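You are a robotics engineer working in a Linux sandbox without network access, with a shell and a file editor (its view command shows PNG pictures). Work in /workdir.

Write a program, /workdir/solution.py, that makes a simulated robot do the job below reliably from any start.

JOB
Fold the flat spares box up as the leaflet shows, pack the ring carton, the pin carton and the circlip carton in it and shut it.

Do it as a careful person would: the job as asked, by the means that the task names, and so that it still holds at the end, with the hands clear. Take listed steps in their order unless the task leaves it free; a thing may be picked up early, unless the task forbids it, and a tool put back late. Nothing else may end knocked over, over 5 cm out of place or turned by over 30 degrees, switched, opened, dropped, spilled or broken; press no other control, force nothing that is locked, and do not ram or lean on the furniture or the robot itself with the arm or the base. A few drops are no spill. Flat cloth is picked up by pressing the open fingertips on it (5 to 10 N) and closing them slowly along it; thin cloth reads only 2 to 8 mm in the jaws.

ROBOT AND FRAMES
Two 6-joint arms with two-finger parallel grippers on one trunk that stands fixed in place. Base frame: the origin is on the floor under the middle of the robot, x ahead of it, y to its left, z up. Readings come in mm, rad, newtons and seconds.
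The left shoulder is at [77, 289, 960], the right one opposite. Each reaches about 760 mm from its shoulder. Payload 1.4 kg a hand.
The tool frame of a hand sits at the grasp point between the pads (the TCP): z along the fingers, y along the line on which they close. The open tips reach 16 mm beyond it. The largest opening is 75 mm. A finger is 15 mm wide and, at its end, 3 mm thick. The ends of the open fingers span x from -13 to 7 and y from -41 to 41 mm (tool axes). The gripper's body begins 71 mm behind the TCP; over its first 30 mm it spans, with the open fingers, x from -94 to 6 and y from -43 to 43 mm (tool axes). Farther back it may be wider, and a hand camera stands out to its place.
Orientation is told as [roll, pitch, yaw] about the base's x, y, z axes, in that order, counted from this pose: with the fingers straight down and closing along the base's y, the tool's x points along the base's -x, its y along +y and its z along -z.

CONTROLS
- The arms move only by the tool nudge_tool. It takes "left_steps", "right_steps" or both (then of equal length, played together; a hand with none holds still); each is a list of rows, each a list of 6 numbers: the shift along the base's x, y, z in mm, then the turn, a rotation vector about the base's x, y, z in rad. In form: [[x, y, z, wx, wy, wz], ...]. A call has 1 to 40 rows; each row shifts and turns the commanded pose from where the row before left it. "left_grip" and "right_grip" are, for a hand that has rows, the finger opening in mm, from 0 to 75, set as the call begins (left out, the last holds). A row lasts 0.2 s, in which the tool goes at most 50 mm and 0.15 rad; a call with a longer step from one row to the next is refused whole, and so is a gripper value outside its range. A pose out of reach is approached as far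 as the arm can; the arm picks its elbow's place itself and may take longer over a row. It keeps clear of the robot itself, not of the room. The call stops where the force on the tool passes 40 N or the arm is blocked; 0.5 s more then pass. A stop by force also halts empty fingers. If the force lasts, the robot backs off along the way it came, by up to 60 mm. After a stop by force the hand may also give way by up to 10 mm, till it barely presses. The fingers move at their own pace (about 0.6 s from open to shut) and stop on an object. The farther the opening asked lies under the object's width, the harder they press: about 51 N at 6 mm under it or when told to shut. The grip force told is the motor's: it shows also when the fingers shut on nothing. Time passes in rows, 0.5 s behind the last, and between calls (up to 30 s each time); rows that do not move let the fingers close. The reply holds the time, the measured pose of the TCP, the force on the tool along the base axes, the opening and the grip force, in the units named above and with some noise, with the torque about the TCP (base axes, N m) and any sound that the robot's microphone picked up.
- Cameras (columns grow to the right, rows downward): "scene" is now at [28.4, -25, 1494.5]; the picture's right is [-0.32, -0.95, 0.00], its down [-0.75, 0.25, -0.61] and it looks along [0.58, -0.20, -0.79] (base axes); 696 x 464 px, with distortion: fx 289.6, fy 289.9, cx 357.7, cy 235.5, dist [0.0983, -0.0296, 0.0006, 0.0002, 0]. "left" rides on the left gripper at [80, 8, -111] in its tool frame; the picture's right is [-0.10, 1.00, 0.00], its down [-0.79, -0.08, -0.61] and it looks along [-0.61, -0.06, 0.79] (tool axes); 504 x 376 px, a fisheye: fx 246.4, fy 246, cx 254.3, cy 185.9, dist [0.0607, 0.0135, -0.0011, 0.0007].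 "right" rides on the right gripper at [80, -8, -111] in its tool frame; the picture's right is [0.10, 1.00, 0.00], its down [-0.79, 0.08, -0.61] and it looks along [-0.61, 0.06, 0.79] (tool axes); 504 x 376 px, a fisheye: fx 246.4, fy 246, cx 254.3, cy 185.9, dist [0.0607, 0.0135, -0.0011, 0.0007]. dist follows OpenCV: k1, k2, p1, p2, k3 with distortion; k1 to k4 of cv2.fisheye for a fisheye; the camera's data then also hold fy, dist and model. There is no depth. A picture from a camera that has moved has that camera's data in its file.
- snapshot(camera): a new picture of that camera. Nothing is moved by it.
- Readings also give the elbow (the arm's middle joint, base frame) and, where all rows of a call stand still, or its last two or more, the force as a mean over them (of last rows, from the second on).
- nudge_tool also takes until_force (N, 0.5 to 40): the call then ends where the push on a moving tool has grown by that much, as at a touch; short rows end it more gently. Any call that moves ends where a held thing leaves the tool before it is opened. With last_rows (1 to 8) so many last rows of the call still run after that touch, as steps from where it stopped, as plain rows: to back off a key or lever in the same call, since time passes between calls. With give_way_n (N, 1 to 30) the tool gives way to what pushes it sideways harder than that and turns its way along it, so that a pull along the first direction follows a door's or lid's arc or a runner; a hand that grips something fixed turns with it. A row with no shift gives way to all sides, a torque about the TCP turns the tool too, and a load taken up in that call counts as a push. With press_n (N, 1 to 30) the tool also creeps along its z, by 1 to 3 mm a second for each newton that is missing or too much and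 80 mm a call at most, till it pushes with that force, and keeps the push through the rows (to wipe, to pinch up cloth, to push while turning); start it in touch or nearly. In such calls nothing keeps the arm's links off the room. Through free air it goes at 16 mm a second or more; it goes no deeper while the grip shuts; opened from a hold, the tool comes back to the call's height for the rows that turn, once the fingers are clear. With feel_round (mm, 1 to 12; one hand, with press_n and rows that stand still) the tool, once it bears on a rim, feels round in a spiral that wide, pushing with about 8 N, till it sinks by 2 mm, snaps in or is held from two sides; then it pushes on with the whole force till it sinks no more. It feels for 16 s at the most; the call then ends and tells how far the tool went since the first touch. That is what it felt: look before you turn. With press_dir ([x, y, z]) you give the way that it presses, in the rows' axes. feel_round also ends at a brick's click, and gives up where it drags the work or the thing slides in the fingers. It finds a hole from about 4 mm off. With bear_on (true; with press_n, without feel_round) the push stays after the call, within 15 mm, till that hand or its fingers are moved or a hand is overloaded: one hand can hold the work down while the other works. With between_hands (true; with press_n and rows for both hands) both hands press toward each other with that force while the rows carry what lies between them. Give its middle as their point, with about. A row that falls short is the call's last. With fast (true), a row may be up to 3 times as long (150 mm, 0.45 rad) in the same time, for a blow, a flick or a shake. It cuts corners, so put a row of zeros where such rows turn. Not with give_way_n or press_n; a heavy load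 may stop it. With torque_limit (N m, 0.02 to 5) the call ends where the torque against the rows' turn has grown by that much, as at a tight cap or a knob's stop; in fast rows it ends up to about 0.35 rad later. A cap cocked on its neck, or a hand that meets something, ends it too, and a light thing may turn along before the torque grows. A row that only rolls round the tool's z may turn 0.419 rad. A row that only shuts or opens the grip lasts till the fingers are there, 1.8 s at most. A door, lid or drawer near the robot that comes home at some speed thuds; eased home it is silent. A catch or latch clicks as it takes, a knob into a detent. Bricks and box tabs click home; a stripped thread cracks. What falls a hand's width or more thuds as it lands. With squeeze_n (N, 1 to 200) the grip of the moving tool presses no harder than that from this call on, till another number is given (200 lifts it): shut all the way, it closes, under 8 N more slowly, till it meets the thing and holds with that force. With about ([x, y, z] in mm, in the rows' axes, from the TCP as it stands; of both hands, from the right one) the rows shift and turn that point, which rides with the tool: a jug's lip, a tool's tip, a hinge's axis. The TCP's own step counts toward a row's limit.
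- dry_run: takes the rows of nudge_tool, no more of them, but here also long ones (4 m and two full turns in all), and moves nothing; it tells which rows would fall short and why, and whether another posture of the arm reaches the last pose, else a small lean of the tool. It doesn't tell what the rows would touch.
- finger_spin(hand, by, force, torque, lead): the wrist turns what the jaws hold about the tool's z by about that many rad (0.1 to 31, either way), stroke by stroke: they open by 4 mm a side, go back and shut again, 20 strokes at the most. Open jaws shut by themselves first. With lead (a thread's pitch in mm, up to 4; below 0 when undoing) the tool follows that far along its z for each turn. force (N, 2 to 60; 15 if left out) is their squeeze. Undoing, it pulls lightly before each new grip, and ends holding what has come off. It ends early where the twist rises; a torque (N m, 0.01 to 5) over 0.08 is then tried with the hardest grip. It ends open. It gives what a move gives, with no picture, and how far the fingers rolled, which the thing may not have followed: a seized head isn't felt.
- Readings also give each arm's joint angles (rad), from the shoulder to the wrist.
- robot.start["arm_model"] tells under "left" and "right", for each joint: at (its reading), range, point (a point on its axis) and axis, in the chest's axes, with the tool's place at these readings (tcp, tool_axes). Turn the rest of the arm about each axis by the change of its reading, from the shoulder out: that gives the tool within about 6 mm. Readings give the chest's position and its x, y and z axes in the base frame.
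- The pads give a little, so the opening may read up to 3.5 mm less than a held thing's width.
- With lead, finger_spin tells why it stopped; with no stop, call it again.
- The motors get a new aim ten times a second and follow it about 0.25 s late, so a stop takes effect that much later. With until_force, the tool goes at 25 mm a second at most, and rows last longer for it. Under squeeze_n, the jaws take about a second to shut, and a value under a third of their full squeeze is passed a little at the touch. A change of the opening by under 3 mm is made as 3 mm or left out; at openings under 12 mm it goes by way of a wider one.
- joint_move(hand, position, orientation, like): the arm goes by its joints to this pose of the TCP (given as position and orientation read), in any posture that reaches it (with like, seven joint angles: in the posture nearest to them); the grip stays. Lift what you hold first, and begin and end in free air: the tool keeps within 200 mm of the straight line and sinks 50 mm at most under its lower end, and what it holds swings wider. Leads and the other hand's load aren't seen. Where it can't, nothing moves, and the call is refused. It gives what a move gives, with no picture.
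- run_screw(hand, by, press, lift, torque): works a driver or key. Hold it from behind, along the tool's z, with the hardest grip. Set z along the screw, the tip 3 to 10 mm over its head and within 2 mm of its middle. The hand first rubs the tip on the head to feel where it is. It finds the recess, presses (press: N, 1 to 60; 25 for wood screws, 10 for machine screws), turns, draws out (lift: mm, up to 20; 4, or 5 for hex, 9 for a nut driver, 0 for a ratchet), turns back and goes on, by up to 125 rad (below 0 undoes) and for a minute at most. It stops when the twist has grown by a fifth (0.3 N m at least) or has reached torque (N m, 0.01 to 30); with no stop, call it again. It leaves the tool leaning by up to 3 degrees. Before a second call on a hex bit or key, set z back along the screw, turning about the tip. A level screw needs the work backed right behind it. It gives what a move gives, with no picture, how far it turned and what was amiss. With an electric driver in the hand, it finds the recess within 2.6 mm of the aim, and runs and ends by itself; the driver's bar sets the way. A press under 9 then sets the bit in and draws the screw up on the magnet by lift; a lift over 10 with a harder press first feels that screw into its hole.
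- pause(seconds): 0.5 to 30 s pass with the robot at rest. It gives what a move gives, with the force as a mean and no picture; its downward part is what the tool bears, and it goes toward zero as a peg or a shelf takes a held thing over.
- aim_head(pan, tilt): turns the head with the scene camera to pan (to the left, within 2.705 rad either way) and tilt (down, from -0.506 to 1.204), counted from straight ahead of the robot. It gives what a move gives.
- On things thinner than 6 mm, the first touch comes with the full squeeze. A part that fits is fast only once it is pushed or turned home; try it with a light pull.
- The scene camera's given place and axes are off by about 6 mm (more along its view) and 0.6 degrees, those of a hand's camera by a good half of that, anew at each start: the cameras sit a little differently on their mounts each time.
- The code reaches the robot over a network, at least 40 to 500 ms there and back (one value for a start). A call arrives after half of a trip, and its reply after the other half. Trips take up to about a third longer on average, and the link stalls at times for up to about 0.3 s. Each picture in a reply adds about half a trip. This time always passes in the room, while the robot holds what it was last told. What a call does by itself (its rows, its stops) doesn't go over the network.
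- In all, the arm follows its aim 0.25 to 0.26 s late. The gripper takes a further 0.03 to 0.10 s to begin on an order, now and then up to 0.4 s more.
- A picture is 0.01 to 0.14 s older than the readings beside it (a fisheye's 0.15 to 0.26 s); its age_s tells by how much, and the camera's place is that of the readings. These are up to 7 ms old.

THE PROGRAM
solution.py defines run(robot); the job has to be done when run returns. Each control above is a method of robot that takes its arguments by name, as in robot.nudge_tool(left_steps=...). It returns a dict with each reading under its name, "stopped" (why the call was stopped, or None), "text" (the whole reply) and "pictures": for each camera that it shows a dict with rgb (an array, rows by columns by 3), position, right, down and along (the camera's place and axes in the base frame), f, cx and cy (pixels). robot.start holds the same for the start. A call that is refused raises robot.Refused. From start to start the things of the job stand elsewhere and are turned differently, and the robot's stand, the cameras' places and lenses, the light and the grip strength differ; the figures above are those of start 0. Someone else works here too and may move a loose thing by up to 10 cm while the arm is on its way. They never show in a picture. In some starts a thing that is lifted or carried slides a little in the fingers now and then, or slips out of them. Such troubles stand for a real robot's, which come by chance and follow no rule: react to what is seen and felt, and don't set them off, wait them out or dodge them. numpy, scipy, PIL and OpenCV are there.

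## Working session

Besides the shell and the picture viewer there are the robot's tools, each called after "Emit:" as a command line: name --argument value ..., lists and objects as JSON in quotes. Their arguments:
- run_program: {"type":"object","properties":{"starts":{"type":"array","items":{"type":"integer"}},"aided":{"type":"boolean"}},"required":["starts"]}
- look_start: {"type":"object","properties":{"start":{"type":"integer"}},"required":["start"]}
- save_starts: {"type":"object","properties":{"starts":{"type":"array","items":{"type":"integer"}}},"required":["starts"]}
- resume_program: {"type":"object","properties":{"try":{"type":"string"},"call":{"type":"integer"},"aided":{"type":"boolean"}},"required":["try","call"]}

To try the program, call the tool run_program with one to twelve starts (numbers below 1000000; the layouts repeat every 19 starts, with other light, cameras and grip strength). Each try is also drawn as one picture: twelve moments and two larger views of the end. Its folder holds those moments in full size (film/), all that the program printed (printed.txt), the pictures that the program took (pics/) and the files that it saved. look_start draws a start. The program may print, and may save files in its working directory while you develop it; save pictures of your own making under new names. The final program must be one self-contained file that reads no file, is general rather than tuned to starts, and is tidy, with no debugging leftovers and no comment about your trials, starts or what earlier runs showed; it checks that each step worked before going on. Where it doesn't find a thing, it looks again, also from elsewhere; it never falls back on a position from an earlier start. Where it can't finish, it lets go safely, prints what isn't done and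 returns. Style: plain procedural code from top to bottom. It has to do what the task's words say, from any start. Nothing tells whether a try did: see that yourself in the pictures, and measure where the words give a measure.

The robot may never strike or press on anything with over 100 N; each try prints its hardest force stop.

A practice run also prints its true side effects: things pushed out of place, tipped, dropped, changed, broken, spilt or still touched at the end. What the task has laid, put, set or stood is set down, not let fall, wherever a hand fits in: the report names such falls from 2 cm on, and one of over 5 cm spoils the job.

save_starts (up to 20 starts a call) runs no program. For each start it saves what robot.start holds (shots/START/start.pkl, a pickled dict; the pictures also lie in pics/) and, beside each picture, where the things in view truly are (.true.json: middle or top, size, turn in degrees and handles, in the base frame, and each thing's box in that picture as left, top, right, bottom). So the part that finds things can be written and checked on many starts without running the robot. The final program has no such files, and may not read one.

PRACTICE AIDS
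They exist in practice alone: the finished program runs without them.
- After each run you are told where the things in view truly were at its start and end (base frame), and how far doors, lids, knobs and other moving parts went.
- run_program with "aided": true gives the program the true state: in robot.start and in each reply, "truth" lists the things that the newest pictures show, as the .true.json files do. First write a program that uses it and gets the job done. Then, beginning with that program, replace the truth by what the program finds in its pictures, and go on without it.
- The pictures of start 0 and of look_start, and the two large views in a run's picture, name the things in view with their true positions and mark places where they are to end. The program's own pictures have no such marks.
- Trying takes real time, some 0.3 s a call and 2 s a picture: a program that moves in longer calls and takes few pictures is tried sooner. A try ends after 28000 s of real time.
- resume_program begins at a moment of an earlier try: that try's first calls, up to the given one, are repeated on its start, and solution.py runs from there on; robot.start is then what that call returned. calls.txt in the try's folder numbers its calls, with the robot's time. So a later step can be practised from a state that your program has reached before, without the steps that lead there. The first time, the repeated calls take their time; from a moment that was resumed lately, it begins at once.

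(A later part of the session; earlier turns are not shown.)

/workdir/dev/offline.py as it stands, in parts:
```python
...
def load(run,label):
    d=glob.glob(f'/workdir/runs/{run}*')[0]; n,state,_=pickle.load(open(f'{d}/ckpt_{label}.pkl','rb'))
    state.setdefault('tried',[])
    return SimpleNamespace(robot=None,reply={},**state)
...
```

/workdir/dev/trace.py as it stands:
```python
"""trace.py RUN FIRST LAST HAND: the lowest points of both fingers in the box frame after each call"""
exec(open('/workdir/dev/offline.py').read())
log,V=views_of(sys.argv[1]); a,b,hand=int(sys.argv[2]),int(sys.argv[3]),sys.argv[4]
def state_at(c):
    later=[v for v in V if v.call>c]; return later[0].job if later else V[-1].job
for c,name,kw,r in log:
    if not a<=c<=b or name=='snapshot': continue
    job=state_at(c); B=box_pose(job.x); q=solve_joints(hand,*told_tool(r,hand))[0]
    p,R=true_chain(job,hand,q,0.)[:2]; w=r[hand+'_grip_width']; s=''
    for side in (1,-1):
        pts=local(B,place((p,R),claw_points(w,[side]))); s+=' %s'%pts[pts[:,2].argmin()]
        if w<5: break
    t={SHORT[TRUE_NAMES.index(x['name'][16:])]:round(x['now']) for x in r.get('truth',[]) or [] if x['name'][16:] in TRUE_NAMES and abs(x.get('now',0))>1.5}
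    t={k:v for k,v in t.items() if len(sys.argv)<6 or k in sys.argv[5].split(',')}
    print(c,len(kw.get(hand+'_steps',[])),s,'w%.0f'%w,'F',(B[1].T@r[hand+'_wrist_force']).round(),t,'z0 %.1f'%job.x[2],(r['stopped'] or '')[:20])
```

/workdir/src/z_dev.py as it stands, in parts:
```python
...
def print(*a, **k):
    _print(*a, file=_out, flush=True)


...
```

```bash
cd /workdir && python3 dev/trace.py 081_start5 303 317 right fr,rim,in; python3 dev/trace.py 081_start32 338 353 right fr,rim,in;  python3 dev/trace.py 081_start29 0 0 right; grep -v '^$' runs/081_start29/out.txt | sed -n '/--- lock_front/,/--- raise_back/p' | cut -c1-200 | head -30; grep -n "def pinch_rolled" -A22 dev/src_old2/k_walls.py | head -40; git status 2>&1 | head -3
```

```text
303 4  [  4.3 -28.5  62.9] [  4.6 -96.8  62.1] w66 F [-5. -4. 11.] {'rim': 49, 'in': 16, 'fr': 96} z0 741.1 
304 4  [  4.1 -28.2  61.1] [  4.5 -96.5  60.3] w66 F [-4. -2. 11.] {'rim': 52, 'in': 16, 'fr': 96} z0 741.1 
305 4  [  4.4 -28.3  60.4] [  4.8 -96.6  59.6] w66 F [-2. -1. 11.] {'rim': 53, 'in': 16, 'fr': 96} z0 741.1 
306 4  [  4.5 -28.3  59.8] [  4.8 -96.6  59. ] w66 F [-4. -2. 12.] {'rim': 54, 'in': 16, 'fr': 96} z0 741.1 
307 5  [  4.1 -40.8  71.8] [   4.3 -109.1   71.4] w66 F [6. 3. 1.] {'in': 11, 'rim': 47, 'fr': 90} z0 741.1 
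308 0  [  4.1 -41.6  72.2] [   4.2 -109.9   71.8] w66 F [5. 4. 1.] {'in': 11, 'rim': 47, 'fr': 90} z0 741.1 
309 5  [ -5.5 -40.7  31.3] [  -5.7 -109.    32.9] w66 F [1. 1. 9.] {'rim': 98, 'fr': 90, 'in': 31} z0 741.1 
310 5  [ -5.5 -47.2  20. ] [  -5.  -115.8   20.4] w66 F [-1.  4.  5.] {'fr': 90, 'rim': 98, 'in': 55} z0 741.1 
311 8  [  3.3 -37.7  31.2] [  3.  -77.3  29.6] w37 F [-8. -3.  3.] {'rim': 87, 'in': 43, 'fr': 87} z0 741.1 
312 8  [  4.5 -54.8  30.6] [  4.5 -72.7  30.2] w15 F [ 0. -1.  1.] {'rim': 92, 'in': 68, 'fr': 89} z0 741.1 stopped in row 6 (ri
313 8  [  4.8 -56.3  29.3] [  4.8 -73.8  28.8] w15 F [ 1.  1. 15.] {'rim': 91, 'in': 70, 'fr': 89} z0 741.1 
314 8  [  3.7 -54.   29.4] [  3.7 -71.5  28.8] w15 F [ 3. -1. 15.] {'rim': 91, 'in': 70, 'fr': 89} z0 741.1 
315 8  [  3.7 -54.2  29.3] [  3.7 -71.4  28.8] w15 F [ 2. -0. 16.] {'rim': 90, 'in': 72, 'fr': 89} z0 741.1 
316 8  [  3.7 -54.4  29.6] [  3.7 -71.6  29.1] w15 F [ 4.  0. 13.] {'rim': 89, 'in': 73, 'fr': 89} z0 741.1 
317 3  [ -6.4 -26.6   7.9] [  -5.5 -104.     8.5] w75 F [1. 0. 3.] {'fr': 55, 'rim': 54, 'in': 41} z0 741.1 
338 4  [ -1.8 -30.7  62.9] [ -1.7 -99.   62.6] w66 F [ 0. -1. 12.] {'rim': 50, 'in': 14, 'fr': 97} z0 739.6 
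339 4  [ -1.2 -30.2  61.4] [ -1.1 -98.5  61. ] w66 F [-6. -5. 10.] {'rim': 53, 'in': 14, 'fr': 96} z0 739.6 
340 4  [ -1.2 -30.1  60.8] [ -1.1 -98.4  60.4] w66 F [-5. -3. 10.] {'rim': 54, 'in': 14, 'fr': 96} z0 739.6 
341 4  [ -1.1 -29.7  60. ] [ -1.  -98.   59.7] w66 F [-6. -4. 11.] {'rim': 55, 'in': 14, 'fr': 96} z0 739.6 
342 5  [  3.4 -39.8  70.1] [   4.  -108.3   68.7] w66 F [7. 4. 1.] {'rim': 48, 'in': 7, 'fr': 94} z0 739.6 
343 0  [  3.4 -40.   70.3] [   4.1 -108.5   68.9] w66 F [7. 3. 1.] {'rim': 48, 'in': 7, 'fr': 94} z0 739.6 
344 5  [  1.3 -39.4  40.9] [   0.  -107.9   41.1] w66 F [ 1. -1. 15.] {'rim': 88, 'fr': 91, 'in': 20} z0 739.6 
345 0  [  1.3 -40.1  38.1] [  -0.  -108.6   38.5] w66 F [ 1.  0. 11.] {'rim': 88, 'fr': 91, 'in': 27} z0 739.6 
346 5  [ -0.4 -47.8  12.7] [  -0.6 -116.5   12.9] w66 F [4. 8. 4.] {'fr': 90, 'rim': 98, 'in': 58} z0 739.6 
347 9  [  0.6 -41.3  27.7] [  0.6 -76.8  26.9] w33 F [-2. -1. -0.] {'rim': 89, 'in': 47, 'fr': 88} z0 739.6 
348 8  [  1.  -56.3  27.2] [  0.9 -76.1  26.9] w17 F [7. 6. 4.] {'rim': 95, 'in': 63, 'fr': 89} z0 739.6 
349 8  [  1.  -56.2  26.5] [  0.9 -76.   26.3] w17 F [-5.  0. 10.] {'rim': 95, 'in': 63, 'fr': 89} z0 739.6 
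350 8  [  0.9 -56.4  26.6] [  0.8 -75.7  26.3] w17 F [-1.  2. 11.] {'rim': 93, 'in': 67, 'fr': 90} z0 739.6 
351 8  [  0.9 -57.5  26.8] [  0.8 -75.5  26.4] w16 F [ 2.  2. 12.] {'rim': 89, 'in': 73, 'fr': 90} z0 739.6 
352 8  [  1.1 -58.   26.9] [  0.9 -75.9  26.3] w15 F [0. 1. 9.] {'rim': 86, 'in': 76, 'fr': 89} z0 739.6 
353 3  [  4.6 -30.7  15.2] [   4.4 -108.1   14. ] w75 F [-1.  1.  3.] {'fr': 86, 'rim': 75, 'in': 55} z0 739.6 
--- lock_front at call 285, clock 646
 285 >> roll inner: r 0.0/1.5 at 0 z [   0.   -0. -100.] hold [-32.  40.] [ -7. -31. -95.] var 0.0 1s
 290 r 68/73 box 350 86 y15 (-0 -0 -0)
       pushed 97% 9.0 N  s- 75 fe- 128 s+ 74 fe+ 128 fr 98 rim 54 in 13
 314 !! the inner wall was not caught  s- 78 fe- 80 s+ 79 fe+ 80 fr 56 in 40
 322 A 202/204 box 349 88 y15 (-0 -0 -0) in 40/33
 322 >> roll inner: r 0.2/1.5 at 12 z [   0.   -0. -100.] hold [ 0. 40.] [-13. -58. -80.] var 0.5 1s
 328 r 60/96 84/92 104/113 box 349 88 y15 (-1 -0 -0) in 40/32
       pushed 96% 7.1 N  s- 88 fe- 125 s+ 88 fe+ 124 fr 92
   [341] stopped in row 5 (right hand): the held thing left the tool; the commanded pose is now the measured one
 346 !! the inner wall was not caught  fe- 89 fe+ 89 fr 83 rim 67 in 56
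 354 A 195/197 box 350 87 y15 (-0 +1 -0) s- 79 s+ 79 in 46
 354 >> roll inner: r 0.3/1.9 at 12 z [ 13.  -0. -99.] hold [ 0. 40.] [ 25. -30. -92.] var 1.0 1s
 360 r 45/78 85/89 78/83 box 350 87 y15 (-1 +2 -0) fe- 80 fe+ 80/77 fr 56 rim 55/59
       pushed 75% 7.3 N  s- 90 fe- 128 s+ 90 fe+ 128 fr 92
   [378] the right forearm leant on something, up to 6 N
   [379] stopped in row 6 (right hand): the held thing left the tool; the commanded pose is now the measured one
 388 !! the box does not look as it should  s- 83 fe- 83 s+ 83 fe+ 83 fr 57 rim 52 in 57
 388 r 6/25 25/108 38/46 box 351 86 y15 (-2 +3 -0) fe- 83/90 fe+ 83/90 fr 57/90MISS rim 52/78MISS in 57/101MISS
   [390] left hand out of reach, approached as far as the arm can: row 1 (row 1: the arm would meet the other arm; short by 6.0 mm and 0.0 rad)
 396 A 203/203 box 351 86 y15 (-1 -0 +0)
 396 >> roll inner: r 0.3/2.1 at 0 z [ 26.  -0. -97.] hold [ 0. 40.] [ -5. -68. -74.] var 1.5 1s
 402 !! the box does not look as it should 
 402 r 10/102 58/83 35/83 box 357 74 y15 (-7 +12 +0) fe- 83/90 fe+ 83/90
 410 A 202/202 box 342 83 y14 (+0 +0 +0)
 410 >> roll inner: r 0.4/2.2 at -12 z [-13.  -0. -99.] hold [-32.  40.] [ -7. -31. -95.] var 2.0 1s
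 416 r 86/128 100/113 100/112 box 342 83 y14 (+0 +0 +0) fe- 82/96MISS fe+ 82/99MISS rim 51/60 in 57/46
       pushed 82% 7.5 N  s- 92 fe- 122 s+ 92 fe+ 122 fr 87
 436 r 56/67 box 343 83 y14 (-1 +1 +1) s- 88 fe- 90 s+ 88 fe+ 90 rim 75/78 in 104/101
   [440] heard: click, click
bash: line 419: git: command not foundgrep: dev/src_old2/k_walls.py: No such file or directory
```

```bash
cd /workdir && ls runs/076_start3 | grep -v ckpt; grep -rn "def pinch_rolled\|def roll_over" --include=*.py . | head; for r in 076_start3 076_start4 074_start0 074_start8; do echo == $r; grep -v '^$' runs/$r/out.txt | sed -n '/--- lock_front/,/--- square/p' | cut -c1-200 | head -20; done
```

```text
calls.txt
film
film.png
log.pkl
out.txt
pics
printed.txt
solution.py
./src/k_walls.py:153:def pinch_rolled(job, plan):
./src/k_walls.py:168:def roll_over(job, move, plan):
./solution.py:2318:def pinch_rolled(job, plan):
./solution.py:2333:def roll_over(job, move, plan):
./runs/076_start13/solution.py:2222:def roll_over(job, move, plan):
./runs/074_start3/solution.py:2197:def roll_over(job, move, plan):
./runs/077_start2/solution.py:2222:def roll_over(job, move, plan):
./runs/079_start1/solution.py:2304:def roll_over(job, move, plan):
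./runs/081_start12/solution.py:2318:def pinch_rolled(job, plan):
./runs/081_start12/solution.py:2333:def roll_over(job, move, plan):
== 076_start3
--- lock_front at call 315, clock 691
 315 >> roll inner: r 0.5/1.4 at -12 z [ 38.  -0. -92.] hold [ 0. 20.] [0. 0. 0.] var 0.0 1s
 317 r 61/73 box 467 121 y15 (-4 -0 +1)
       pushed 66% 4.9 N  s- 75 fe- 101 fe+ 98 fr 93 rim 12 in 10
 330 !! the inner wall was not caught  s- 88 fe- 90 s+ 88 fe+ 90 fr 89 rim 77 in 92
 340 A 270/270 box 467 122 y15 (-3 +2 -0) s- 79 fe- 79/82 s+ 79 in 50/34MISS
 340 >> roll inner: r 0.5/1.9 at 0 z [ 38.  -0. -92.] hold [ 0. 40.] [  0. -60. -80.] var 0.5 1s
 346 r 61/87 24/49 155/180 box 467 121 y15 (-3 +2 -0) fe+ 78/74 fr 49 rim 55/72MISS in 50/33MISS
       pushed 58% 2.7 N  s- 87 fe- 124 s+ 87 fe+ 124 fr 84
 373 r 52/57 box 467 121 y15 (-3 +2 -0) fe- 90 fe+ 90 fr 90 rim 77 in 102
   [377] heard: click, click
 380 r 52/55 box 467 121 y15 (-2 +2 -0) rim 81/78 in 98/101
--- square_back_ears at call 380, clock 821
== 076_start4
--- lock_front at call 328, clock 659
 328 >> roll inner: r 0.1/1.0 at 0 z [ 26.  -0. -97.] hold [ 0. 20.] [0. 0. 0.] var 0.0 1s
 330 r 55/69 box 398 125 y7 (+5 -8 -1)
       pushed 97% 8.3 N  fe- 140 s+ 70 fe+ 140 fr 103 rim 50 in 13
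 377 r 39/42 box 399 125 y7 (+5 -8 -1) s- 89 fe- 90 s+ 89 fe+ 90 fr 90 rim 78 in 101
   [381] heard: click, click
 384 r 40/44 box 399 125 y7 (+5 -8 -1) rim 80/78 in 99
--- square_back_ears at call 384, clock 782
== 074_start0
--- lock_front at call 321, clock 776
 321 >> roll inner: r 0.1/1.5 at 0 z [ 26.   0. -97.] hold [ 0. 40.] [ 13. -66. -74.] var 0.0 1s
 328 r 34/58 87/92 157/162 box 441 88 y6 (-5 +1 +1)
       pushed 99% 7.1 N  s- 71 fe- 138 fe+ 140 fr 102 rim 51 in 13
 361 r 35/36 box 442 88 y6 (-6 +2 +1) s- 89 fe- 90 s+ 89 fe+ 90 fr 90 rim 79 in 100
   [364] heard: click, click
 368 r 35/36 box 441 87 y6 (-4 +4 +1)
--- square_back_ears at call 368, clock 887
== 074_start8
--- lock_front at call 376, clock 708
 376 >> roll inner: r 0.0/1.8 at 0 z [   0.   -0. -100.] hold [-32.  40.] [ -7. -67. -74.] var 0.0 1s
 383 r 58/87 25/49 111/126 box 378 46 y15 (-3 -1 -0)
       pushed 97% 9.2 N  fe- 127 s+ 74 fe+ 128 fr 98 rim 53 in 14
 413 r 66/67 box 378 45 y15 (-3 +0 +0) s- 89 fe- 90 s+ 89 fe+ 90 fr 90 rim 77 in 102
   [416] heard: click, click
 420 r 65/65 box 378 45 y15 (-3 -0 +0) rim 80 in 98/101
--- square_back_ears at call 420, clock 785
```

```bash
cd /workdir && sed -n '2205,2250p' runs/076_start3/solution.py; python3 dev/trace.py 076_start3 322 331 right fr,rim,in; echo; python3 dev/trace.py 076_start4 366 376 right fr,rim,in; echo;  python3 dev/trace.py 074_start8 404 412 right fr,rim,in; grep -n "JOINT_LOW\b" src/a_base.py src/b_state.py | head -3
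```

```text
    plan.force = forces[-1]
    through(job, plan.hand, points, plan.rot, plan.tip, forces, forces)


def capture_ears(job, plan):
    """Presses and eases the inner wall by turns till it has drawn the side walls in and slips past the ears."""
    for _ in range(8):
        lean_on(job, plan, [plan.at, -32, min(box_tip(job, plan)[2], 56) - 3], [0, -3, -14])
        for _ in range(3):
            if box_tip(job, plan)[2] < 42:
                return
            wait(job, 4)
        lean_on(job, plan, [plan.at, -35, box_tip(job, plan)[2] + 4], [0, 0, 0])
        wait(job, 1)
    raise Failed("the inner wall does not go down")


def roll_over(job, move, plan):
    """Curls the inner wall over with one finger of the open hand, and pinches it against the front wall."""
    hand, rot, tip = plan.hand, plan.rot, plan.tip
    take_hold(job, plan)
    behind = plan.points[0] - 12 * unit(plan.forces[0] * [1, 1, 0])
    travel(job, hand, at_tip(behind + 20 * EZ, rot, tip), ROLL_OPENING)
    glance(job, hand)
    move.keys[0] = {name: fold(job, name) for name in move.keys[0]}
    track = roll_track(job, *stroke_stages(job, move, 30), plan.at)
    inward = box_pose(job.x)[1][:, 1]
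    through(job, hand, [track.points[0] - a * inward + b * EZ for a, b in ((14, 10), (12, 0), (5, 0), (0, 0))], rot, tip)
    for name, angle in (("front", 55), ("rim", 45), ("inner", 25)):
        expect(job, name, angle * DEG, 25 * DEG)
    plan.force = push_along(job, plan, track, 14, 1, 16)[1]
    capture_ears(job, plan)
    lean_on(job, plan, [plan.at, -46, 4], [0, -4, -5])
    lean_on(job, plan, [plan.at, -46, 3], [0, -4, -4])
    middle = tip * [1, 0, 1]
    job.arms[hand].gripping = True
    for opening, squeeze in ((30, 20), (0, 20), (0, 35)):
        path = line(tool_pose(job, hand), at_tip(in_box(job, [plan.at, -68, 3]), rot, middle), tip=middle, rows=5)
        follow(job, {hand: path}, {hand: opening}, rest=3, pushes={hand: -3 * EZ}, squeeze_n=squeeze)
    if not 5 < job.arms[hand].opening < 13:
        raise Failed("the inner wall was not caught")
    for name, angle in (("front", 90), ("rim", 78), ("inner", 101), ("side-", 88.5), ("side+", 88.5),
                        ("front ear-", 90), ("front ear+", 90)):
        expect(job, name, angle * DEG, 2 * DEG)
    stand_off(job, hand, 68)
    press_tabs(job, hand, rot)
322 4  [  -8.7 -109.4   89.1] [  -9.7 -177.4   89. ] w66 F [-8. -8.  6.] {'in': 9, 'rim': 10, 'fr': 57} z0 744.6 
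323 4  [ -8.4 -81.1  97.1] [  -9.  -149.5   94.4] w66 F [-8. -7.  4.] {'in': 10, 'rim': 10, 'fr': 74} z0 744.6 
324 4  [ -8.3 -46.8  95.5] [  -8.3 -115.1   91.2] w66 F [-9. -6.  4.] {'in': 10, 'rim': 12, 'fr': 93} z0 744.6 
325 5  [-21.9 -38.3  11.2] [ -24.3 -106.9   13. ] w66 F [2. 1. 5.] {'fr': 88, 'rim': 97, 'in': 49} z0 744.6 
326 5  [-26.  -43.6  -0.4] [ -25.7 -112.3   -0.4] w66 F [-8.  1.  8.] {'fr': 88, 'in': 56, 'rim': 97} z0 744.6 
327 5  [-26.  -43.7  -0.1] [ -25.6 -112.4    0. ] w66 F [-10.   1.   6.] {'fr': 88, 'in': 56, 'rim': 97} z0 744.6 
328 9  [-24.3 -42.9   0.8] [-24.3 -76.7  -0.1] w31 F [-13.  -6.   7.] {'in': 55, 'fr': 88, 'rim': 96} z0 744.6 
329 8  [-23.8 -49.2   0.7] [-23.9 -76.9   0. ] w25 F [-14.  -5.   7.] {'in': 63, 'fr': 89, 'rim': 96} z0 744.6 
330 8  [-23.5 -56.2   1.2] [-23.7 -76.3   0.7] w18 F [6. 4. 5.] {'in': 92, 'fr': 89, 'rim': 77} z0 744.6 
331 2  [-25.1 -56.5   2.1] [-25.2 -73.    1.6] w14 F [8. 4. 0.] {'fr': 89, 'in': 102, 'rim': 71} z0 744.6 

366 0  [  3.9 -33.4  53.7] [   2.8 -101.9   53.8] w66 F [ 0. -0. -2.] {'rim': 80, 'in': 11, 'fr': 88} z0 740.4 
367 5  [ -6.9 -45.    8.8] [  -8.6 -113.9   12.7] w66 F [2. 3. 7.] {'fr': 89, 'rim': 97, 'in': 61} z0 740.4 
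368 5  [ -8.2 -47.9   1.1] [  -7.5 -116.6    0.6] w66 F [-9. -2.  7.] {'fr': 89, 'in': 63, 'rim': 96} z0 740.4 
369 5  [ -8.6 -46.2   1. ] [  -8.2 -115.2    1.1] w66 F [-9. -1.  7.] {'fr': 89, 'in': 63, 'rim': 96} z0 740.4 
370 8  [ -7.7 -43.7   2.2] [ -7.7 -77.6   1.5] w31 F [-7. -5.  5.] {'in': 60, 'fr': 89, 'rim': 96} z0 740.4 
371 8  [ -6.6 -48.4   2.3] [ -6.6 -75.1   1.7] w24 F [2. 6. 6.] {'in': 69, 'fr': 89, 'rim': 92} z0 740.4 
372 8  [ -6.4 -61.8   3.5] [ -6.5 -73.9   3.2] w10 F [5. 4. 4.] {'fr': 90, 'in': 109, 'rim': 69} z0 740.4 
373 2  [ -7.4 -61.7   3.4] [ -7.4 -72.8   3.1] w9 F [-4. -1. -1.] {'fr': 90, 'in': 109, 'rim': 71} z0 740.4 
374 3  [ -7.1 -47.3   3.8] [ -7.2 -87.5   2.9] w38 F [-4. -3. -1.] {'fr': 90, 'in': 103, 'rim': 76} z0 740.4 
375 6  [-22.9 -47.7  70.4] [-23.1 -87.9  69.5] w38 F [ 0. -1. -3.] {'rim': 77, 'in': 102, 'fr': 90} z0 740.4 
376 4  [ -0.9 -71.4  67.8] w0 F [-9. -8. -0.] {'rim': 78, 'in': 101, 'fr': 90} z0 740.4 

404 5  [  3.2 -47.9   0.9] [   3.6 -116.8    0.7] w66 F [1. 4. 8.] {'fr': 89, 'in': 61, 'rim': 97} z0 742.6 
405 5  [  2.4 -46.2   1.2] [   2.6 -115.1    1.3] w66 F [-9.  1.  5.] {'fr': 89, 'in': 61, 'rim': 97} z0 742.6 
406 8  [  2.4 -43.6   1.8] [  2.3 -78.    1.3] w32 F [-9. -3.  4.] {'in': 57, 'fr': 88, 'rim': 96} z0 742.6 
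407 8  [  3.  -55.1   3.1] [  2.9 -76.9   2.7] w19 F [ 5.  5. -0.] {'in': 87, 'fr': 89, 'rim': 80} z0 742.6 
408 8  [  3.7 -65.1   3.3] [  3.6 -76.2   3.3] w9 F [-3.  1. -1.] {'fr': 90, 'in': 109, 'rim': 71} z0 742.6 
409 2  [  3.2 -63.9   3.3] [  3.1 -75.    3.2] w9 F [ 1.  2. -0.] {'fr': 90, 'in': 109, 'rim': 71} z0 742.6 
410 3  [  3.2 -49.6   3.4] [  3.  -89.8   3.1] w38 F [ 0.  1. -0.] {'fr': 90, 'in': 102, 'rim': 77} z0 742.6 
411 6  [  3.4 -53.2  71. ] [  3.3 -93.4  70.9] w38 F [-1.  0. -3.] {'rim': 77, 'in': 102, 'fr': 90} z0 742.6 
412 3  [ -9.5 -63.4  69.4] w0 F [11.  5. -0.] {'rim': 77, 'in': 102, 'fr': 90} z0 742.6 
src/a_base.py:108:JOINT_LOW = np.array([-2.5, -1.536, 0.035, -1.536, -1.536, -2.059])
src/a_base.py:146:    room = np.minimum(q - JOINT_LOW, JOINT_HIGH - q).min(-1)
src/b_state.py:153:    slack = np.minimum(np.minimum(q - JOINT_LOW, JOINT_HIGH - q).min(-1), q[..., 2] - 0.44)
```

```bash
cd /workdir && grep -v '^$' runs/081_start27/out.txt | grep -E '>>|!!|---|\[[0-9]+\]' | cut -c1-190; cat > dev/carton_track.py <<'E'
import pickle,sys,numpy as np
log,V=pickle.load(open('/workdir/runs/%s/log.pkl'%sys.argv[1],'rb'))
last={}
for c,name,kw,r in log:
    for t in r.get('truth',[]) or []:
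        if 'carton' in t['name'] or 'leaflet' in t['name']:
            p=np.array(t.get('centre',t.get('top',[0,0,0])),float)
            if t['name'] not in last or np.abs(p-last[t['name']][0]).max()>4:
                print(c,'(seen before at %s)'%last.get(t['name'],(0,0))[1],t['name'],p.round(),t.get('yaw'))
                last[t['name']]=[p,c]
            last[t['name']][1]=c
E
python3 dev/carton_track.py 081_start27
```

```text
--- survey at call 0, clock 0
--- raise_sides at call 33, clock 61
  33 >> pry side+: r 0.0/0.8 at [145. -35.] z [   0.   -0. -100.] hold [0, 0] [  0.   0. 100.] var 0.0 0s
  47 >> lift side+: r 0.3/1.3 at [145. -45.] z [ -5.  46. -89.] hold [-32.   0.] [  6. -51. -86.] var 0.0 1s
  66 >> stroke side+: r 0.1/0.2 at [145. -45.] z [  0.  24. -97.] hold [-32.   0.] [0. 0. 0.] var 0.0 1s
  78 >> slide l at [103.4   0.   24. ] from [311. 106. -22.] to [410.  45.   8.]
  90 >> pry side-: l 0.0/0.4 at [-145.    0.] z [   0.   -0. -100.] hold [0, 0] [  0.  -0. 100.] var 0.0 1s
 104 >> lift side-: l 0.3/1.4 at [-145.   45.] z [  5. -46. -89.] hold [ 32. -20.] [-15.  49. -86.] var 0.0 1s
 121 >> stroke side-: l 0.2/0.6 at [-145.   45.] z [  0. -47. -88.] hold [ 32. -20.] [0. 0. 0.] var 0.0 2s
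--- fold_ears at call 135, clock 277
 135 >> stroke front ear-: r 1.4/1.8 at [-141. -114.] z [ 49.  49. -72.] hold [32.  0.] [   0.   -0. -100.] var 0.0 1s
 154 >> stroke front ear+: r 2.7/3.2 at [ 141. -114.] z [  3.  51. -86.] hold [ 0. 20.] [ -2. -31. -95.] var 0.0 1s
 172 >> stroke back ear-: l 1.6/2.2 at [-141.  114.] z [ 40. -32. -86.] hold [  0. -20.] [  0.  31. -95.] var 0.0 1s
 190 >> slide l at [-100.9  -30.    24. ] from [409.  51.   7.] to [380.  60.  15.]
 202 >> stroke back ear+: l 2.0/2.6 at [141. 114.] z [ -5. -69. -72.] hold [-32. -20.] [ 21.  20. -96.] var 0.0 4s
 220 >> stroke side+: l 0.0/0.5 at [145.   0.] z [   0.   -0. -100.] hold [-32.   0.] [ 17.  11. -98.] var 0.0 1s
--- raise_front at call 232, clock 503
 232 >> pry inner: r 0.0/1.0 at [ -15. -171.] z [   0.   -0. -100.] hold [0, 0] [ -0.  -0. 100.] var 0.0 0s
 248 >> lift inner: r 0.3/1.0 at [ -15. -171.] z [ 46.   5. -89.] hold [ 0. 20.] [  5. -45. -89.] var 0.0 1s
 267 >> lift inner: r 0.3/1.7 at [ -15. -171.] z [ 46.   5. -89.] hold [ 0. 40.] [  5. -45. -89.] var 0.5 1s
--- lock_front at call 286, clock 611
 286 >> roll inner: r 0.3/1.2 at -12 z [ 38.  -0. -92.] hold [ 0. 40.] [0. 0. 0.] var 0.0 1s
   [307] stopped in row 9 (right hand): the held thing left the tool; the commanded pose is now the measured one
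   [313] right hand out of reach, approached as far as the arm can: row 1 (row 1: the arm can't take that pose from this posture; short by 0.0 mm and 0.052 rad)
 313 !! the inner wall was not caught  fe- 80 s+ 78 fe+ 79 fr 55 rim 55 in 41
 321 >> roll inner: r 0.0/1.5 at 0 z [   0.   -0. -100.] hold [ 0. 40.] [ -6. -67. -74.] var 0.5 1s
   [372] stopped in row 8 (right hand): the held thing left the tool; the commanded pose is now the measured one
   [384] heard: click, click
--- square_back_ears at call 389, clock 850
 389 >> stroke back ear-: l 0.1/0.7 at [-141.  110.] z [ 12. -31. -94.] hold [ 32. -20.] [  3.  31. -95.] var 0.0 1s
   [391] left hand out of reach, approached as far as the arm can: row 1 (row 1: the arm would meet the other arm; short by 5.0 mm and 0.017 rad)
 391 !! the left hand met something on its way 
   [392] left hand out of reach, approached as far as the arm can: row 1 (row 1: the arm would meet the other arm; short by 27.0 mm and 0.035 rad)
 399 >> stroke back ear-: l 0.7/1.3 at [-141.  110.] z [  3. -52. -86.] hold [ 32. -20.] [  3.  31. -95.] var 0.5 1s
--- raise_back at call 412, clock 899
 412 >> lift flap: l 0.0/0.3 at [ 40. 292.] z [  0. -10. -99.] hold [ 32. -20.] [0. 0. 0.] var 0.0 1s
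 429 >> grip lid: l 0.8/2.7 at [-40 234] z [ -0. -62. -79.] hold [-32.  40.] [  7.  59. -80.] var 0.0 1s
--- fold_wings at call 445, clock 965
 445 >> slide r at [-50. -68.  24.] from [386.  48.  15.] to [410.   0.  22.]
 457 >> grip wing-: l 1.7/2.1 at [-122  220] z [ -0. -55. -84.] hold [-50. -68.] [   0.   -0. -100.] var 0.0 1s
 475 >> grip wing+: l 0.3/0.3 at [122 220] z [-17. -55. -82.] hold [-50. -68.] [0. 0. 0.] var 0.0 0s
   [488] left hand out of reach, approached as far as the arm can: row 1 (row 1: the arm can't take that pose from this posture; short by 0.0 mm and 0.052 rad)
 492 >> grip flap: l 0.5/0.9 at [-20 272] z [ 26. -72. -65.] hold [ 50. -68.] [ 17.  -0. -98.] var 0.0 0s
--- pack_cartons at call 515, clock 1109
 515 >> pack lid: r 0.0/1.0 at [-192. -222.    1.] z [-48.  32. -82.] hold [0, 0] [  0.   0. 100.] var 0.0 1s
   [543] heard: thud, thud
 561 !! the ring carton was not found 
--- fail at call 561, clock 1190
1 (seen before at 0) ring carton [ 224. -187.  749.] -103.0
1 (seen before at 0) pin carton [206. -80. 750.] -97.0
1 (seen before at 0) circlip carton [ 395. -174.  749.] -171.0
1 (seen before at 0) leaflet [634. 200. 873.] -90.0
527 (seen before at 526) ring carton [ 215. -186.  777.] -101.0
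528 (seen before at 527) ring carton [ 253. -191.  822.] -101.0
529 (seen before at 528) ring carton [ 318. -278.  821.] 152.0
533 (seen before at 532) ring carton [ 317. -277.  810.] 151.0
537 (seen before at 536) ring carton [ 315. -275.  769.] 152.0
538 (seen before at 537) ring carton [ 322. -279.  749.] 152.0
542 (seen before at 541) ring carton [ 324. -273.  748.] 152.0
543 (seen before at 542) ring carton [ 290. -403.  151.] -132.0
```

View /workdir/runs/081_start27/film.png

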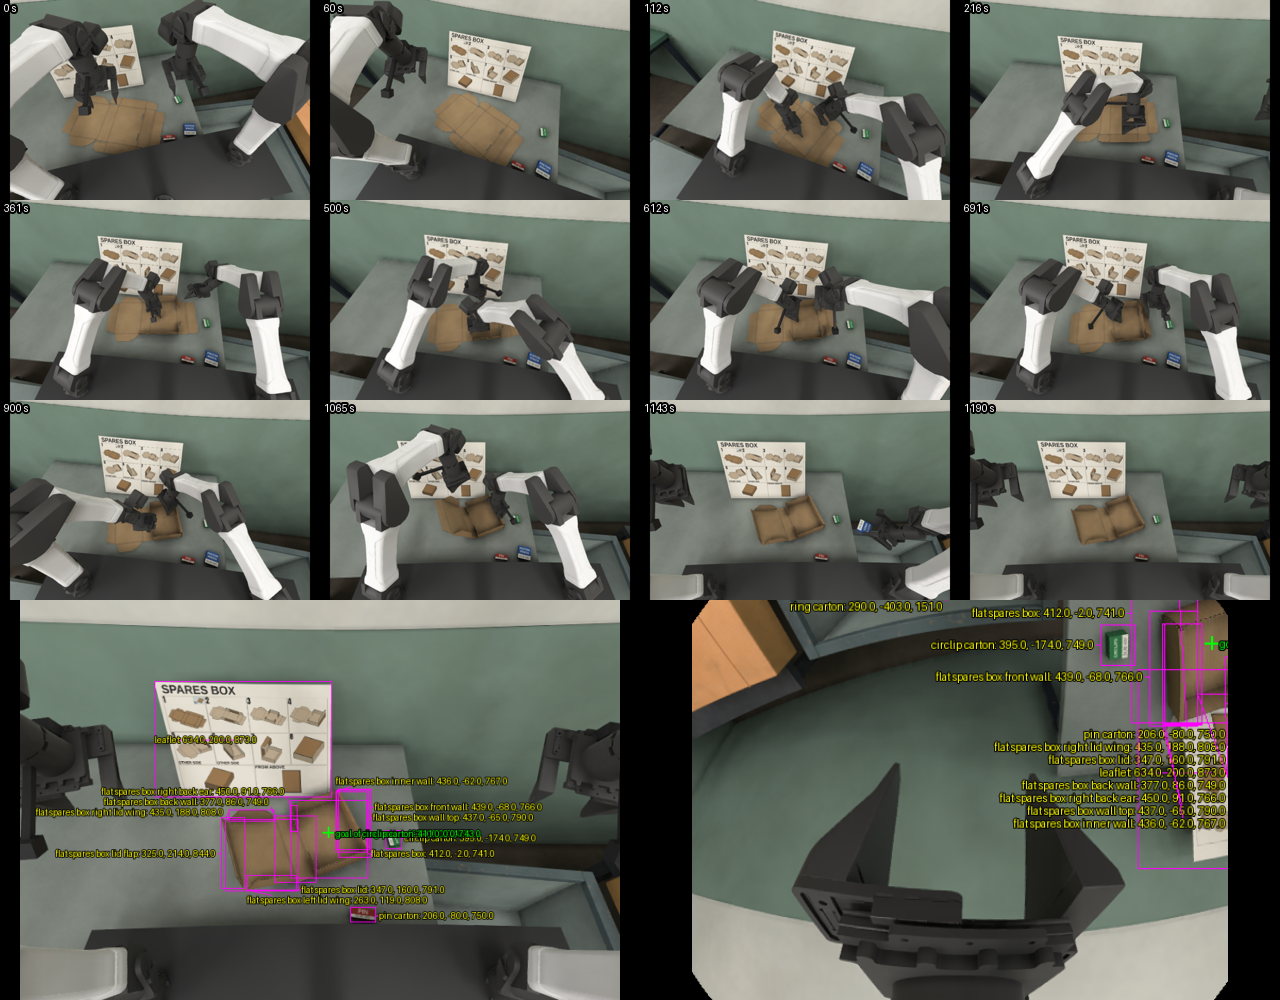

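```bash
cd /workdir && cat src/m_pack.py src/d_things.py
```

```text
# ---------------------------------------------------------------- packing

CARTON_SQUEEZE, CARRY_HEIGHT = 7.0, 70.0
CLEAR_MIDDLE, CLEAR_HALF = np.array([0.0, 4.0]), np.array([83.0, 53.0])  # the floor that wings and flap leave free


def carton_grips(twist, lean, tilt):
    """Tool rotations in a carton's frame. The fingers lean along its held faces and tilt across them."""
    return spin(2, twist) @ spin(1, -lean) @ spin(0, tilt) @ DOWN


def grip_positions(rots, middles, base, opening):
    """Tool positions at which the fingers' ends lie round cartons at middles that stand at the height base."""
    claws = turned(rots, claw_points(0))
    lowest = claws[..., 2].min(-1)
    low = (claws[..., 2] < lowest[..., None] + 9)[..., None]
    positions = middles - (claws * low).sum(-2) / low.sum(-2)
    positions[..., 2] = base + 3.5 - lowest + np.abs(rots[..., 2, 1]) * opening / 2
    return positions


def floor_slots(job, name):
    """Places (u, v, turn) on the box's floor for a carton, and their costs, which are least at the box's ends."""
    size = CARTON_SIZE[name]
    slots = grid_points(np.arange(-72, 73, 8), [-20, -8, 4, 16, 28], np.arange(4) * np.pi / 2)
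    half = np.abs(spin(2, slots[:, 2]) @ size)[:, :2] / 2
    spare = CLEAR_HALF - np.abs(slots[:, :2] - CLEAR_MIDDLE) - half
    costs = 0.03 * spare[:, 0] + 0.1 * (half[:, 0] - half.min()) + 0.01 * np.abs(slots[:, 1] - CLEAR_MIDDLE[1])
    for other, (middle, axes) in job.packed.items():
        gaps = np.abs(slots[:, :2] - middle[:2]) - half - (np.abs(axes) @ CARTON_SIZE[other])[:2] / 2
        costs += crowding(gaps.max(1), 5, 16)
    keep = (spare.min(1) > 4) & (costs < 5)
    return slots[keep], costs[keep] - costs[keep].min(initial=5)


def table_slots(job, name):
    """Free places (u, v, turn) on the table from which a carton is easy to take, and their costs."""
    spots = grid_points(np.arange(290, 500, 25), np.arange(-330, 200, 25), [job.x[2]])
    others = SimpleNamespace(**{**vars(job), "packed": [name, *job.packed]})
    card = [panel_distance(panel, pose, spots + up * EZ) for panel, pose in zip(PANELS, present_panels(job)) for up in (0, 40)]
    costs = (crowding(np.min(card + [thing_gaps(others, spots)], 0), 60, 95) + 9 * ~on_table(job, spots)
             + ((spots[:, 0] - 380) / 150) ** 2 + np.linalg.norm(spots - job.cartons[name][0], axis=1) / 400)
    best = np.argsort(costs)[:12]
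    slots = np.array([[u, v, turn_] for u, v, _ in local(box_pose(job.x), spots[best]) for turn_ in np.arange(0, 360, 20) * DEG])
    return slots, np.repeat(costs[best], 18)


def over_carton(positions, rots):
    """Where the hand waits before it takes a carton: a little above it, and from there back along the fingers."""
    return positions + 24 * EZ + rots[..., 2] * (CARRY_HEIGHT - 24) / rots[..., 2:, 2]


def rate_reaches(job, hand, starts, positions, rots, opening):
    """Costs of going down from starts to these poses."""
    paths = np.stack([starts, positions + 24 * EZ, positions], 1)
    rated = path_costs(job, hand, paths, np.repeat(rots[:, None], 3, 1), opening, [present_panels(job)] * 3, np.zeros(3))
    balls = local(box_pose(job.x), rated.balls[:, -1])
    for name, pose in job.packed.items():
        gaps = block_gaps(pose, CARTON_SIZE[name] / 2, balls) - RADII
        rated.costs += crowding(gaps.min(1, initial=99), 2, 8)
    costs = np.full(len(positions), np.inf)
    costs[rated.keep] = rated.costs
    return costs


def plan_pack(job, move):
    size, (middle, axes) = CARTON_SIZE[move.name], job.cartons[move.name]
    slots, slot_costs = move.slots(job, move.name)
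    leans = np.arange(-49, 50, 7) * DEG
    twists, tilts, _ = grid_points([0, -12, 12], [0, -8, 8, -15, 15], [0]).T * DEG
    slot, drop_lean = np.divmod(np.arange(len(slots) * len(leans)), len(leans))
    best = NO_PLAN
    for hand in HANDS if len(slots) else ():
        for quarter in range(4):
            width = size[1 - quarter % 2]
            opening = min(width + 24, WIDE)
            grips = carton_grips(twists[:, None] + quarter * np.pi / 2, leans, tilts[:, None])
            picks = axes @ grips.reshape(-1, 3, 3)
            ends = grip_positions(picks, middle, table_height(job), opening)
            pick_costs = (rate_reaches(job, hand, over_carton(ends, picks), ends, picks, opening).reshape(-1, len(leans))
                          + leans ** 2 + ((twists / (12 * DEG)) ** 2 + (tilts * (width + 16) / 7) ** 2)[:, None])
            askew = pick_costs.min(1).argmin()
            if pick_costs.min() >= best.total:
                continue
            turns = spin(2, slots[slot, 2]) @ grips[askew, drop_lean]
            drops = box_pose(job.x)[1] @ turns
            ends = grip_positions(drops, in_box(job, slots[slot] * [1, 1, 0]), job.x[2] + HALF_CARD, width + 9)
            costs = (rate_reaches(job, hand, ends + CARRY_HEIGHT * EZ, ends, drops, width + 9) + slot_costs[slot]
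                     + pick_costs[askew, :, None] + ((leans[:, None] - leans[drop_lean]) / (12 * DEG)) ** 2)
            i, k = np.unravel_index(costs.argmin(), costs.shape)
            if costs[i, k] < best.total:
                best = SimpleNamespace(hand=hand, total=costs[i, k], width=width, opening=opening,
                                       rot=axes @ grips[askew, i], slot=slots[slot[k]], drop_rot=turns[k])
    return best


def pick_carton(job, name, plan):
    """Takes a carton up. Returns False if it lies elsewhere than the plan thought."""
    hand, (middle, axes) = plan.hand, job.cartons[name]
    position = grip_positions(plan.rot, middle, table_height(job), plan.opening)
    travel(job, hand, (over_carton(position, plan.rot), plan.rot), plan.opening)
    wait(job, 0.5)
    if not find_carton(job, take_view(job, hand), name, middle, 130):
        del job.cartons[name]
        return False
    order = 4 if name == "ring" else 2
    twist = wrap(order * heading_of(axes.T @ job.cartons[name][1][:, 0])) / order
    if np.linalg.norm(job.cartons[name][0] - middle) > 22 or abs(twist) > 14 * DEG:
        return False
    middle, axes, rot = job.cartons[name][0], spin(2, twist) @ axes, spin(2, twist) @ plan.rot
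    position = grip_positions(rot, middle, table_height(job), plan.opening)
    slide(job, hand, (position + 24 * EZ, rot), 14)
    settle(job, hand, (position + 24 * EZ, rot))
    slide(job, hand, (position, rot), 7)
    del job.cartons[name]
    shut_jaws(job, hand, CARTON_SQUEEZE)
    check_load(job, plan)
    job.arms[hand].load = local(tool_pose(job, hand), place((middle, axes), CARTON_POINTS * CARTON_SIZE[name]))
    slide(job, hand, (position + 24 * EZ, rot), 10)
    slide(job, hand, (over_carton(position, rot), rot), 14)
    check_load(job, plan)
    return True


def check_load(job, plan):
    if not plan.width - 6 < job.arms[plan.hand].opening < plan.width + 7:
        raise Failed("a carton is not in the jaws")


def drop_pose(job, plan):
    """The point of the tool and its load that will touch the floor first, where it is to be, and the tool's rotation."""
    rot = box_pose(job.x)[1] @ plan.drop_rot
    load = job.arms[plan.hand].load
    lowest = min((load @ rot[2]).min(), rot[2] @ lowest_point(rot))
    tip = load.mean(0) + (lowest - load.mean(0) @ rot[2]) * rot[2]
    return in_box(job, [*plan.slot[:2], HALF_CARD]), rot, tip


def pack_carton(job, move, plan):
    hand = plan.hand
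    if job.arms[hand].holds is not None:
        stand_off(job, hand)
    park(job, OTHER[hand])
    if not pick_carton(job, move.name, plan):
        return
    point, rot, tip = drop_pose(job, plan)
    travel(job, hand, at_tip(point + CARRY_HEIGHT * EZ, rot, tip))
    check_load(job, plan)
    glance(job, hand)
    point, rot, tip = drop_pose(job, plan)
    settle(job, hand, at_tip(point + 58 * EZ, rot, tip), tip)
    slide(job, hand, at_tip(point + 18 * EZ, rot, tip), 12, tip=tip)
    check_load(job, plan)
    touch_down(job, hand, point, rot, tip)
    through(job, hand, [tip_place(job, hand, tip) + 0.5 * EZ] * 2, rot, tip)
    open_jaws(job, hand, job.arms[hand].opening + 10)
    slide(job, hand, at_tip(point + (CARRY_HEIGHT + 10) * EZ, rot, tip), 12, tip=tip)
    loosen(job, 1.5)
    find_carton(job, look(job, hand), move.name, point, 60)


def lies_inside(job, name):
    corners = local(box_pose(job.x), place(job.cartons[name], CARTON_POINTS * CARTON_SIZE[name]))
    return (np.abs(corners[:, :2] - CLEAR_MIDDLE) < CLEAR_HALF + 5).all()


def pack_move(job, name):
    """A carton that lies too near or too far to be packed in one go is first put down at a better place."""
    move = SimpleNamespace(planner=plan_pack, player=pack_carton, liked=FLAT_STANDS + WING_STANDS, fair=3.0,
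                           panel="lid", name=name, slots=floor_slots)
    if not 280 < job.cartons[name][0][0] < 520 and plan_pack(job, move).total > move.fair:
        move.slots, move.fair = table_slots, np.inf
    return move


def pack_cartons(job):
    for name in CARTON_SIZE:
        for attempt in range(9):
            if name not in job.cartons:
                let_go(job)
                if search_cartons(job, [name]):
                    raise Failed(f"the {name} carton was not found")
            if lies_inside(job, name):
                box, (middle, axes) = box_pose(job.x), job.cartons[name]
                job.packed[name] = local(box, middle), box[1].T @ axes
                break
            try_move(job, pack_move(job, name), attempt // 2)
        else:
            raise Failed(f"the {name} carton is not in the box")


# ---------------------------------------------------------------- finding things on the table

CARTON_SIZE = {"ring": np.array([56.0, 56.0, 18.0]), "pin": np.array([54.0, 22.0, 20.0]),
               "circlip": np.array([40.0, 30.0, 18.0])}
CARTON_COLOUR = {"ring": (2, 0, 0.35), "pin": (0, 1, 0.45), "circlip": (1, 0, 0.22)}  # channel, over channel, by
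LEAFLET_HALF, LEAFLET_HEIGHT, LEAFLET_LEAN = 210.0, 265.0, 28 * DEG
CARTON_POINTS = grid_points([-0.5, 0, 0.5], [-0.5, 0, 0.5], [-0.5, 0.5])


def table_map(job, view, middle, reach, step, height):
    """A picture laid on the level plane at height, as logarithms of its colours over the table's grey.

    Rows run along x.
    """
    offsets = step * np.arange(-int(reach / step), int(reach / step) + 1)
    x, y = np.meshgrid(middle[0] + offsets, middle[1] + offsets, indexing="ij")
    points = np.stack([x, y, np.full(x.shape, height)], -1)
    camera = view_camera(job, view)
    pixels = project(view.picture, camera, points)
    seen = (sample(view.mask, pixels, 1.0) < 0.5) & (unit(local(camera, points))[..., 2] > 0.3)
    colours = np.log(sample(cv2.GaussianBlur(view.picture["rgb"].astype(np.float32), (0, 0), 0.7), pixels, 0.0) + 6)
    grey = colours[seen & (np.hypot(x - middle[0], y - middle[1]) < 330) & (np.ptp(colours, axis=-1) < 0.4)]
    if len(grey):
        warmth = grey[:, 0] - grey[:, 2]
        colours = colours - np.median(grey[warmth < np.percentile(warmth, 20) + 0.18], 0)
    return SimpleNamespace(points=points, step=step, seen=seen, colours=colours, eye=camera[0], height=height)


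def soft(values, width):
    return np.clip(values / width, -1, 1)


def card_likeness(chart):
    warmth, light = chart.colours[..., 0] - chart.colours[..., 2], chart.colours.mean(-1)
    return np.minimum(soft(warmth - 0.25, 0.1), soft(light + 0.75, 0.1))


def shadow_of(chart, points):
    """Where the chart shows points that lie above or below its plane."""
    return (chart.eye + (points - chart.eye) * (chart.eye[2] - chart.height) / (chart.eye[2] - points[..., 2:]))[..., :2]


def match_shape(chart, likeness, shapes, near, reach, yaws, ring):
    """Searches a chart for a thing within reach of the point near. Returns how well it matches, and x, y and yaw.

    shapes are its convex parts as points round its middle; a ring that wide round them should look unlike it.
    """
    half = int((max(np.abs(shadow_of(chart, near + part @ spin(2, yaw).T) - near[:2]).max()
                    for part in shapes for yaw in yaws) + ring) / chart.step) + 2
    image = cv2.copyMakeBorder((likeness * chart.seen).astype(np.float32), *[half] * 4, cv2.BORDER_CONSTANT, value=0)
    allowed = (np.linalg.norm(chart.points[..., :2] - near[:2], axis=-1) <= reach).astype(np.uint8)
    disc = cv2.getStructuringElement(cv2.MORPH_ELLIPSE, (2 * round(ring / chart.step) + 1,) * 2)
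    best = (-1.0, 0.0, 0.0, 0.0)
    for yaw in yaws:
        shape = np.zeros((2 * half + 1,) * 2, np.uint8)
        for part in shapes:
            corners = (shadow_of(chart, near + part @ spin(2, yaw).T) - near[:2]) / chart.step + half
            cv2.fillConvexPoly(shape, cv2.convexHull((corners[:, ::-1] * 16).round().astype(np.int32)), 1, shift=4)
        around = cv2.dilate(shape, disc) - shape
        pattern = (shape / shape.sum() - around / around.sum()).astype(np.float32) / 2
        _, score, _, (j, i) = cv2.minMaxLoc(cv2.matchTemplate(image, pattern, cv2.TM_CCORR), allowed)
        best = max(best, (score, *chart.points[i, j, :2], yaw))
    return best


def find_box(job, view, near, reach, yaws):
    """Searches a view for the box as it is thought to be folded."""
    chart = table_map(job, view, near, reach + 330, 5.0, job.x[2])
    poses = panel_poses((np.zeros(3), np.eye(3)), job.x[FOLDS])
    shapes = [place(pose, np.pad(panel.corners, ((0, 0), (0, 1)))) for panel, pose in zip(PANELS, poses)]
    return match_shape(chart, card_likeness(chart), shapes, np.array([*near[:2], job.x[2]]), reach, yaws, 25)


def find_leaflet(job, view):
    """Notes the pose of the leaflet's foot, whose x points away from the box, if the view shows it."""
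    chart = table_map(job, view, job.x, 720, 6.0, table_height(job))
    white = soft(chart.colours.min(-1) - 0.22, 0.08)
    patches = chart.points[cv2.blur(white * chart.seen, (17, 17)) > 0.5]
    if len(patches) == 0:
        return False
    foot = patches[np.linalg.norm(patches - job.x[:3], axis=1).argmin()]
    yaw = heading_of(foot)
    for height, reach, span, step in ((200, 260, 48, 4), (200, 100, 15, 3), (40, 40, 6, 1)):
        sheet = np.array([[z * np.tan(LEAFLET_LEAN), y, z] for y in (-LEAFLET_HALF, LEAFLET_HALF) for z in (0, height)])
        yaws = yaw + np.arange(-span, span + 1, step) * DEG
        score, x, y, yaw = match_shape(chart, white, [sheet], foot, reach, yaws, 10 + height / 7)
        foot = np.array([x, y, table_height(job)])
    if score > 0.3:
        job.leaflet = foot, spin(2, yaw)
    return score > 0.3


def find_table(job, view):
    """Notes where the table's top is seen, or is covered by the blank."""
    chart = table_map(job, view, job.x, 620, 5.0, table_height(job))
    plain = chart.seen & (np.ptp(chart.colours, axis=-1) < 0.13) & (np.abs(chart.colours.mean(-1)) < 0.45)
    beyond = np.min([outside(panel, local(box_pose(job.x), chart.points)) for panel in PANELS], 0)
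    depth = cv2.distanceTransform((beyond < 1).astype(np.uint8), cv2.DIST_L2, 3) * chart.step
    top = cv2.morphologyEx((plain | (depth > 30)).astype(np.uint8), cv2.MORPH_CLOSE, np.ones((21, 21), np.uint8))
    job.table = chart.points[0, 0, :2], chart.step, top.astype(np.float32)


def on_table(job, points):
    origin, step, top = job.table
    return sample(top, (points[..., 1::-1] - origin[::-1]) / step, 0.0) > 0.5


def carton_likeness(chart, name):
    channel, other, margin = CARTON_COLOUR[name]
    colours = chart.colours
    return np.minimum(soft(colours[..., channel] - colours[..., other] - margin, 0.1),
                      soft(colours[..., channel] - colours[..., 3 - channel - other] - 0.08, 0.08))


def find_carton(job, view, name, near, reach):
    """Searches a view for a carton within reach of a point. Notes its pose, and tells whether it was seen."""
    size = CARTON_SIZE[name]
    top = table_height(job) + size[2]
    chart = table_map(job, view, near, reach + 60, 2.0, top - 4)
    coloured = cv2.blur(((carton_likeness(chart, name) > 0) & chart.seen).astype(np.float32), (21, 21)) * 42 ** 2
    coloured *= np.linalg.norm(chart.points[..., :2] - near[:2], axis=-1) < reach
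    coloured *= (local(job.leaflet, chart.points)[..., 0] < 150) & (leaflet_gaps(job, chart.points) > 0)
    if coloured.max() < 160:
        return False
    middle = chart.points.reshape(-1, 3)[coloured.argmax()]
    chart = table_map(job, view, middle, 110, 1.0, top)
    label = soft(chart.colours.min(-1) - 0.2, 0.08)
    likeness = np.maximum(carton_likeness(chart, name), label)
    score, x, y, yaw = match_shape(chart, likeness, [CARTON_POINTS * size - [0, 0, size[2] / 2]], chart.points[110, 110], 32,
                                   np.arange(0, 180, 3) * DEG, 6)
    if score > 0.3:
        job.cartons[name] = np.array([x, y, top - size[2] / 2]), spin(2, yaw)
    return score > 0.3


def block_gaps(pose, half, points):
    return np.linalg.norm(np.maximum(np.abs(local(pose, points)) - half, 0), axis=-1)


def leaflet_gaps(job, points):
    """Distances from the leaning leaflet, and from the wall that may stand behind it."""
    x, y, z = np.moveaxis(local(job.leaflet, points), -1, 0)
    beyond = np.maximum([z * np.sin(LEAFLET_LEAN) - x * np.cos(LEAFLET_LEAN), np.abs(y) - LEAFLET_HALF, z - LEAFLET_HEIGHT], 0)
    return np.minimum(np.linalg.norm(beyond, axis=0), 225 - x)


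def thing_gaps(job, points):
    """Distances from the leaflet and the cartons that are not packed."""
    gaps = leaflet_gaps(job, points) - 4
    for name, pose in job.cartons.items():
        if name not in job.packed:
            gaps = np.minimum(gaps, block_gaps(pose, CARTON_SIZE[name] / 2, points))
    return gaps
```

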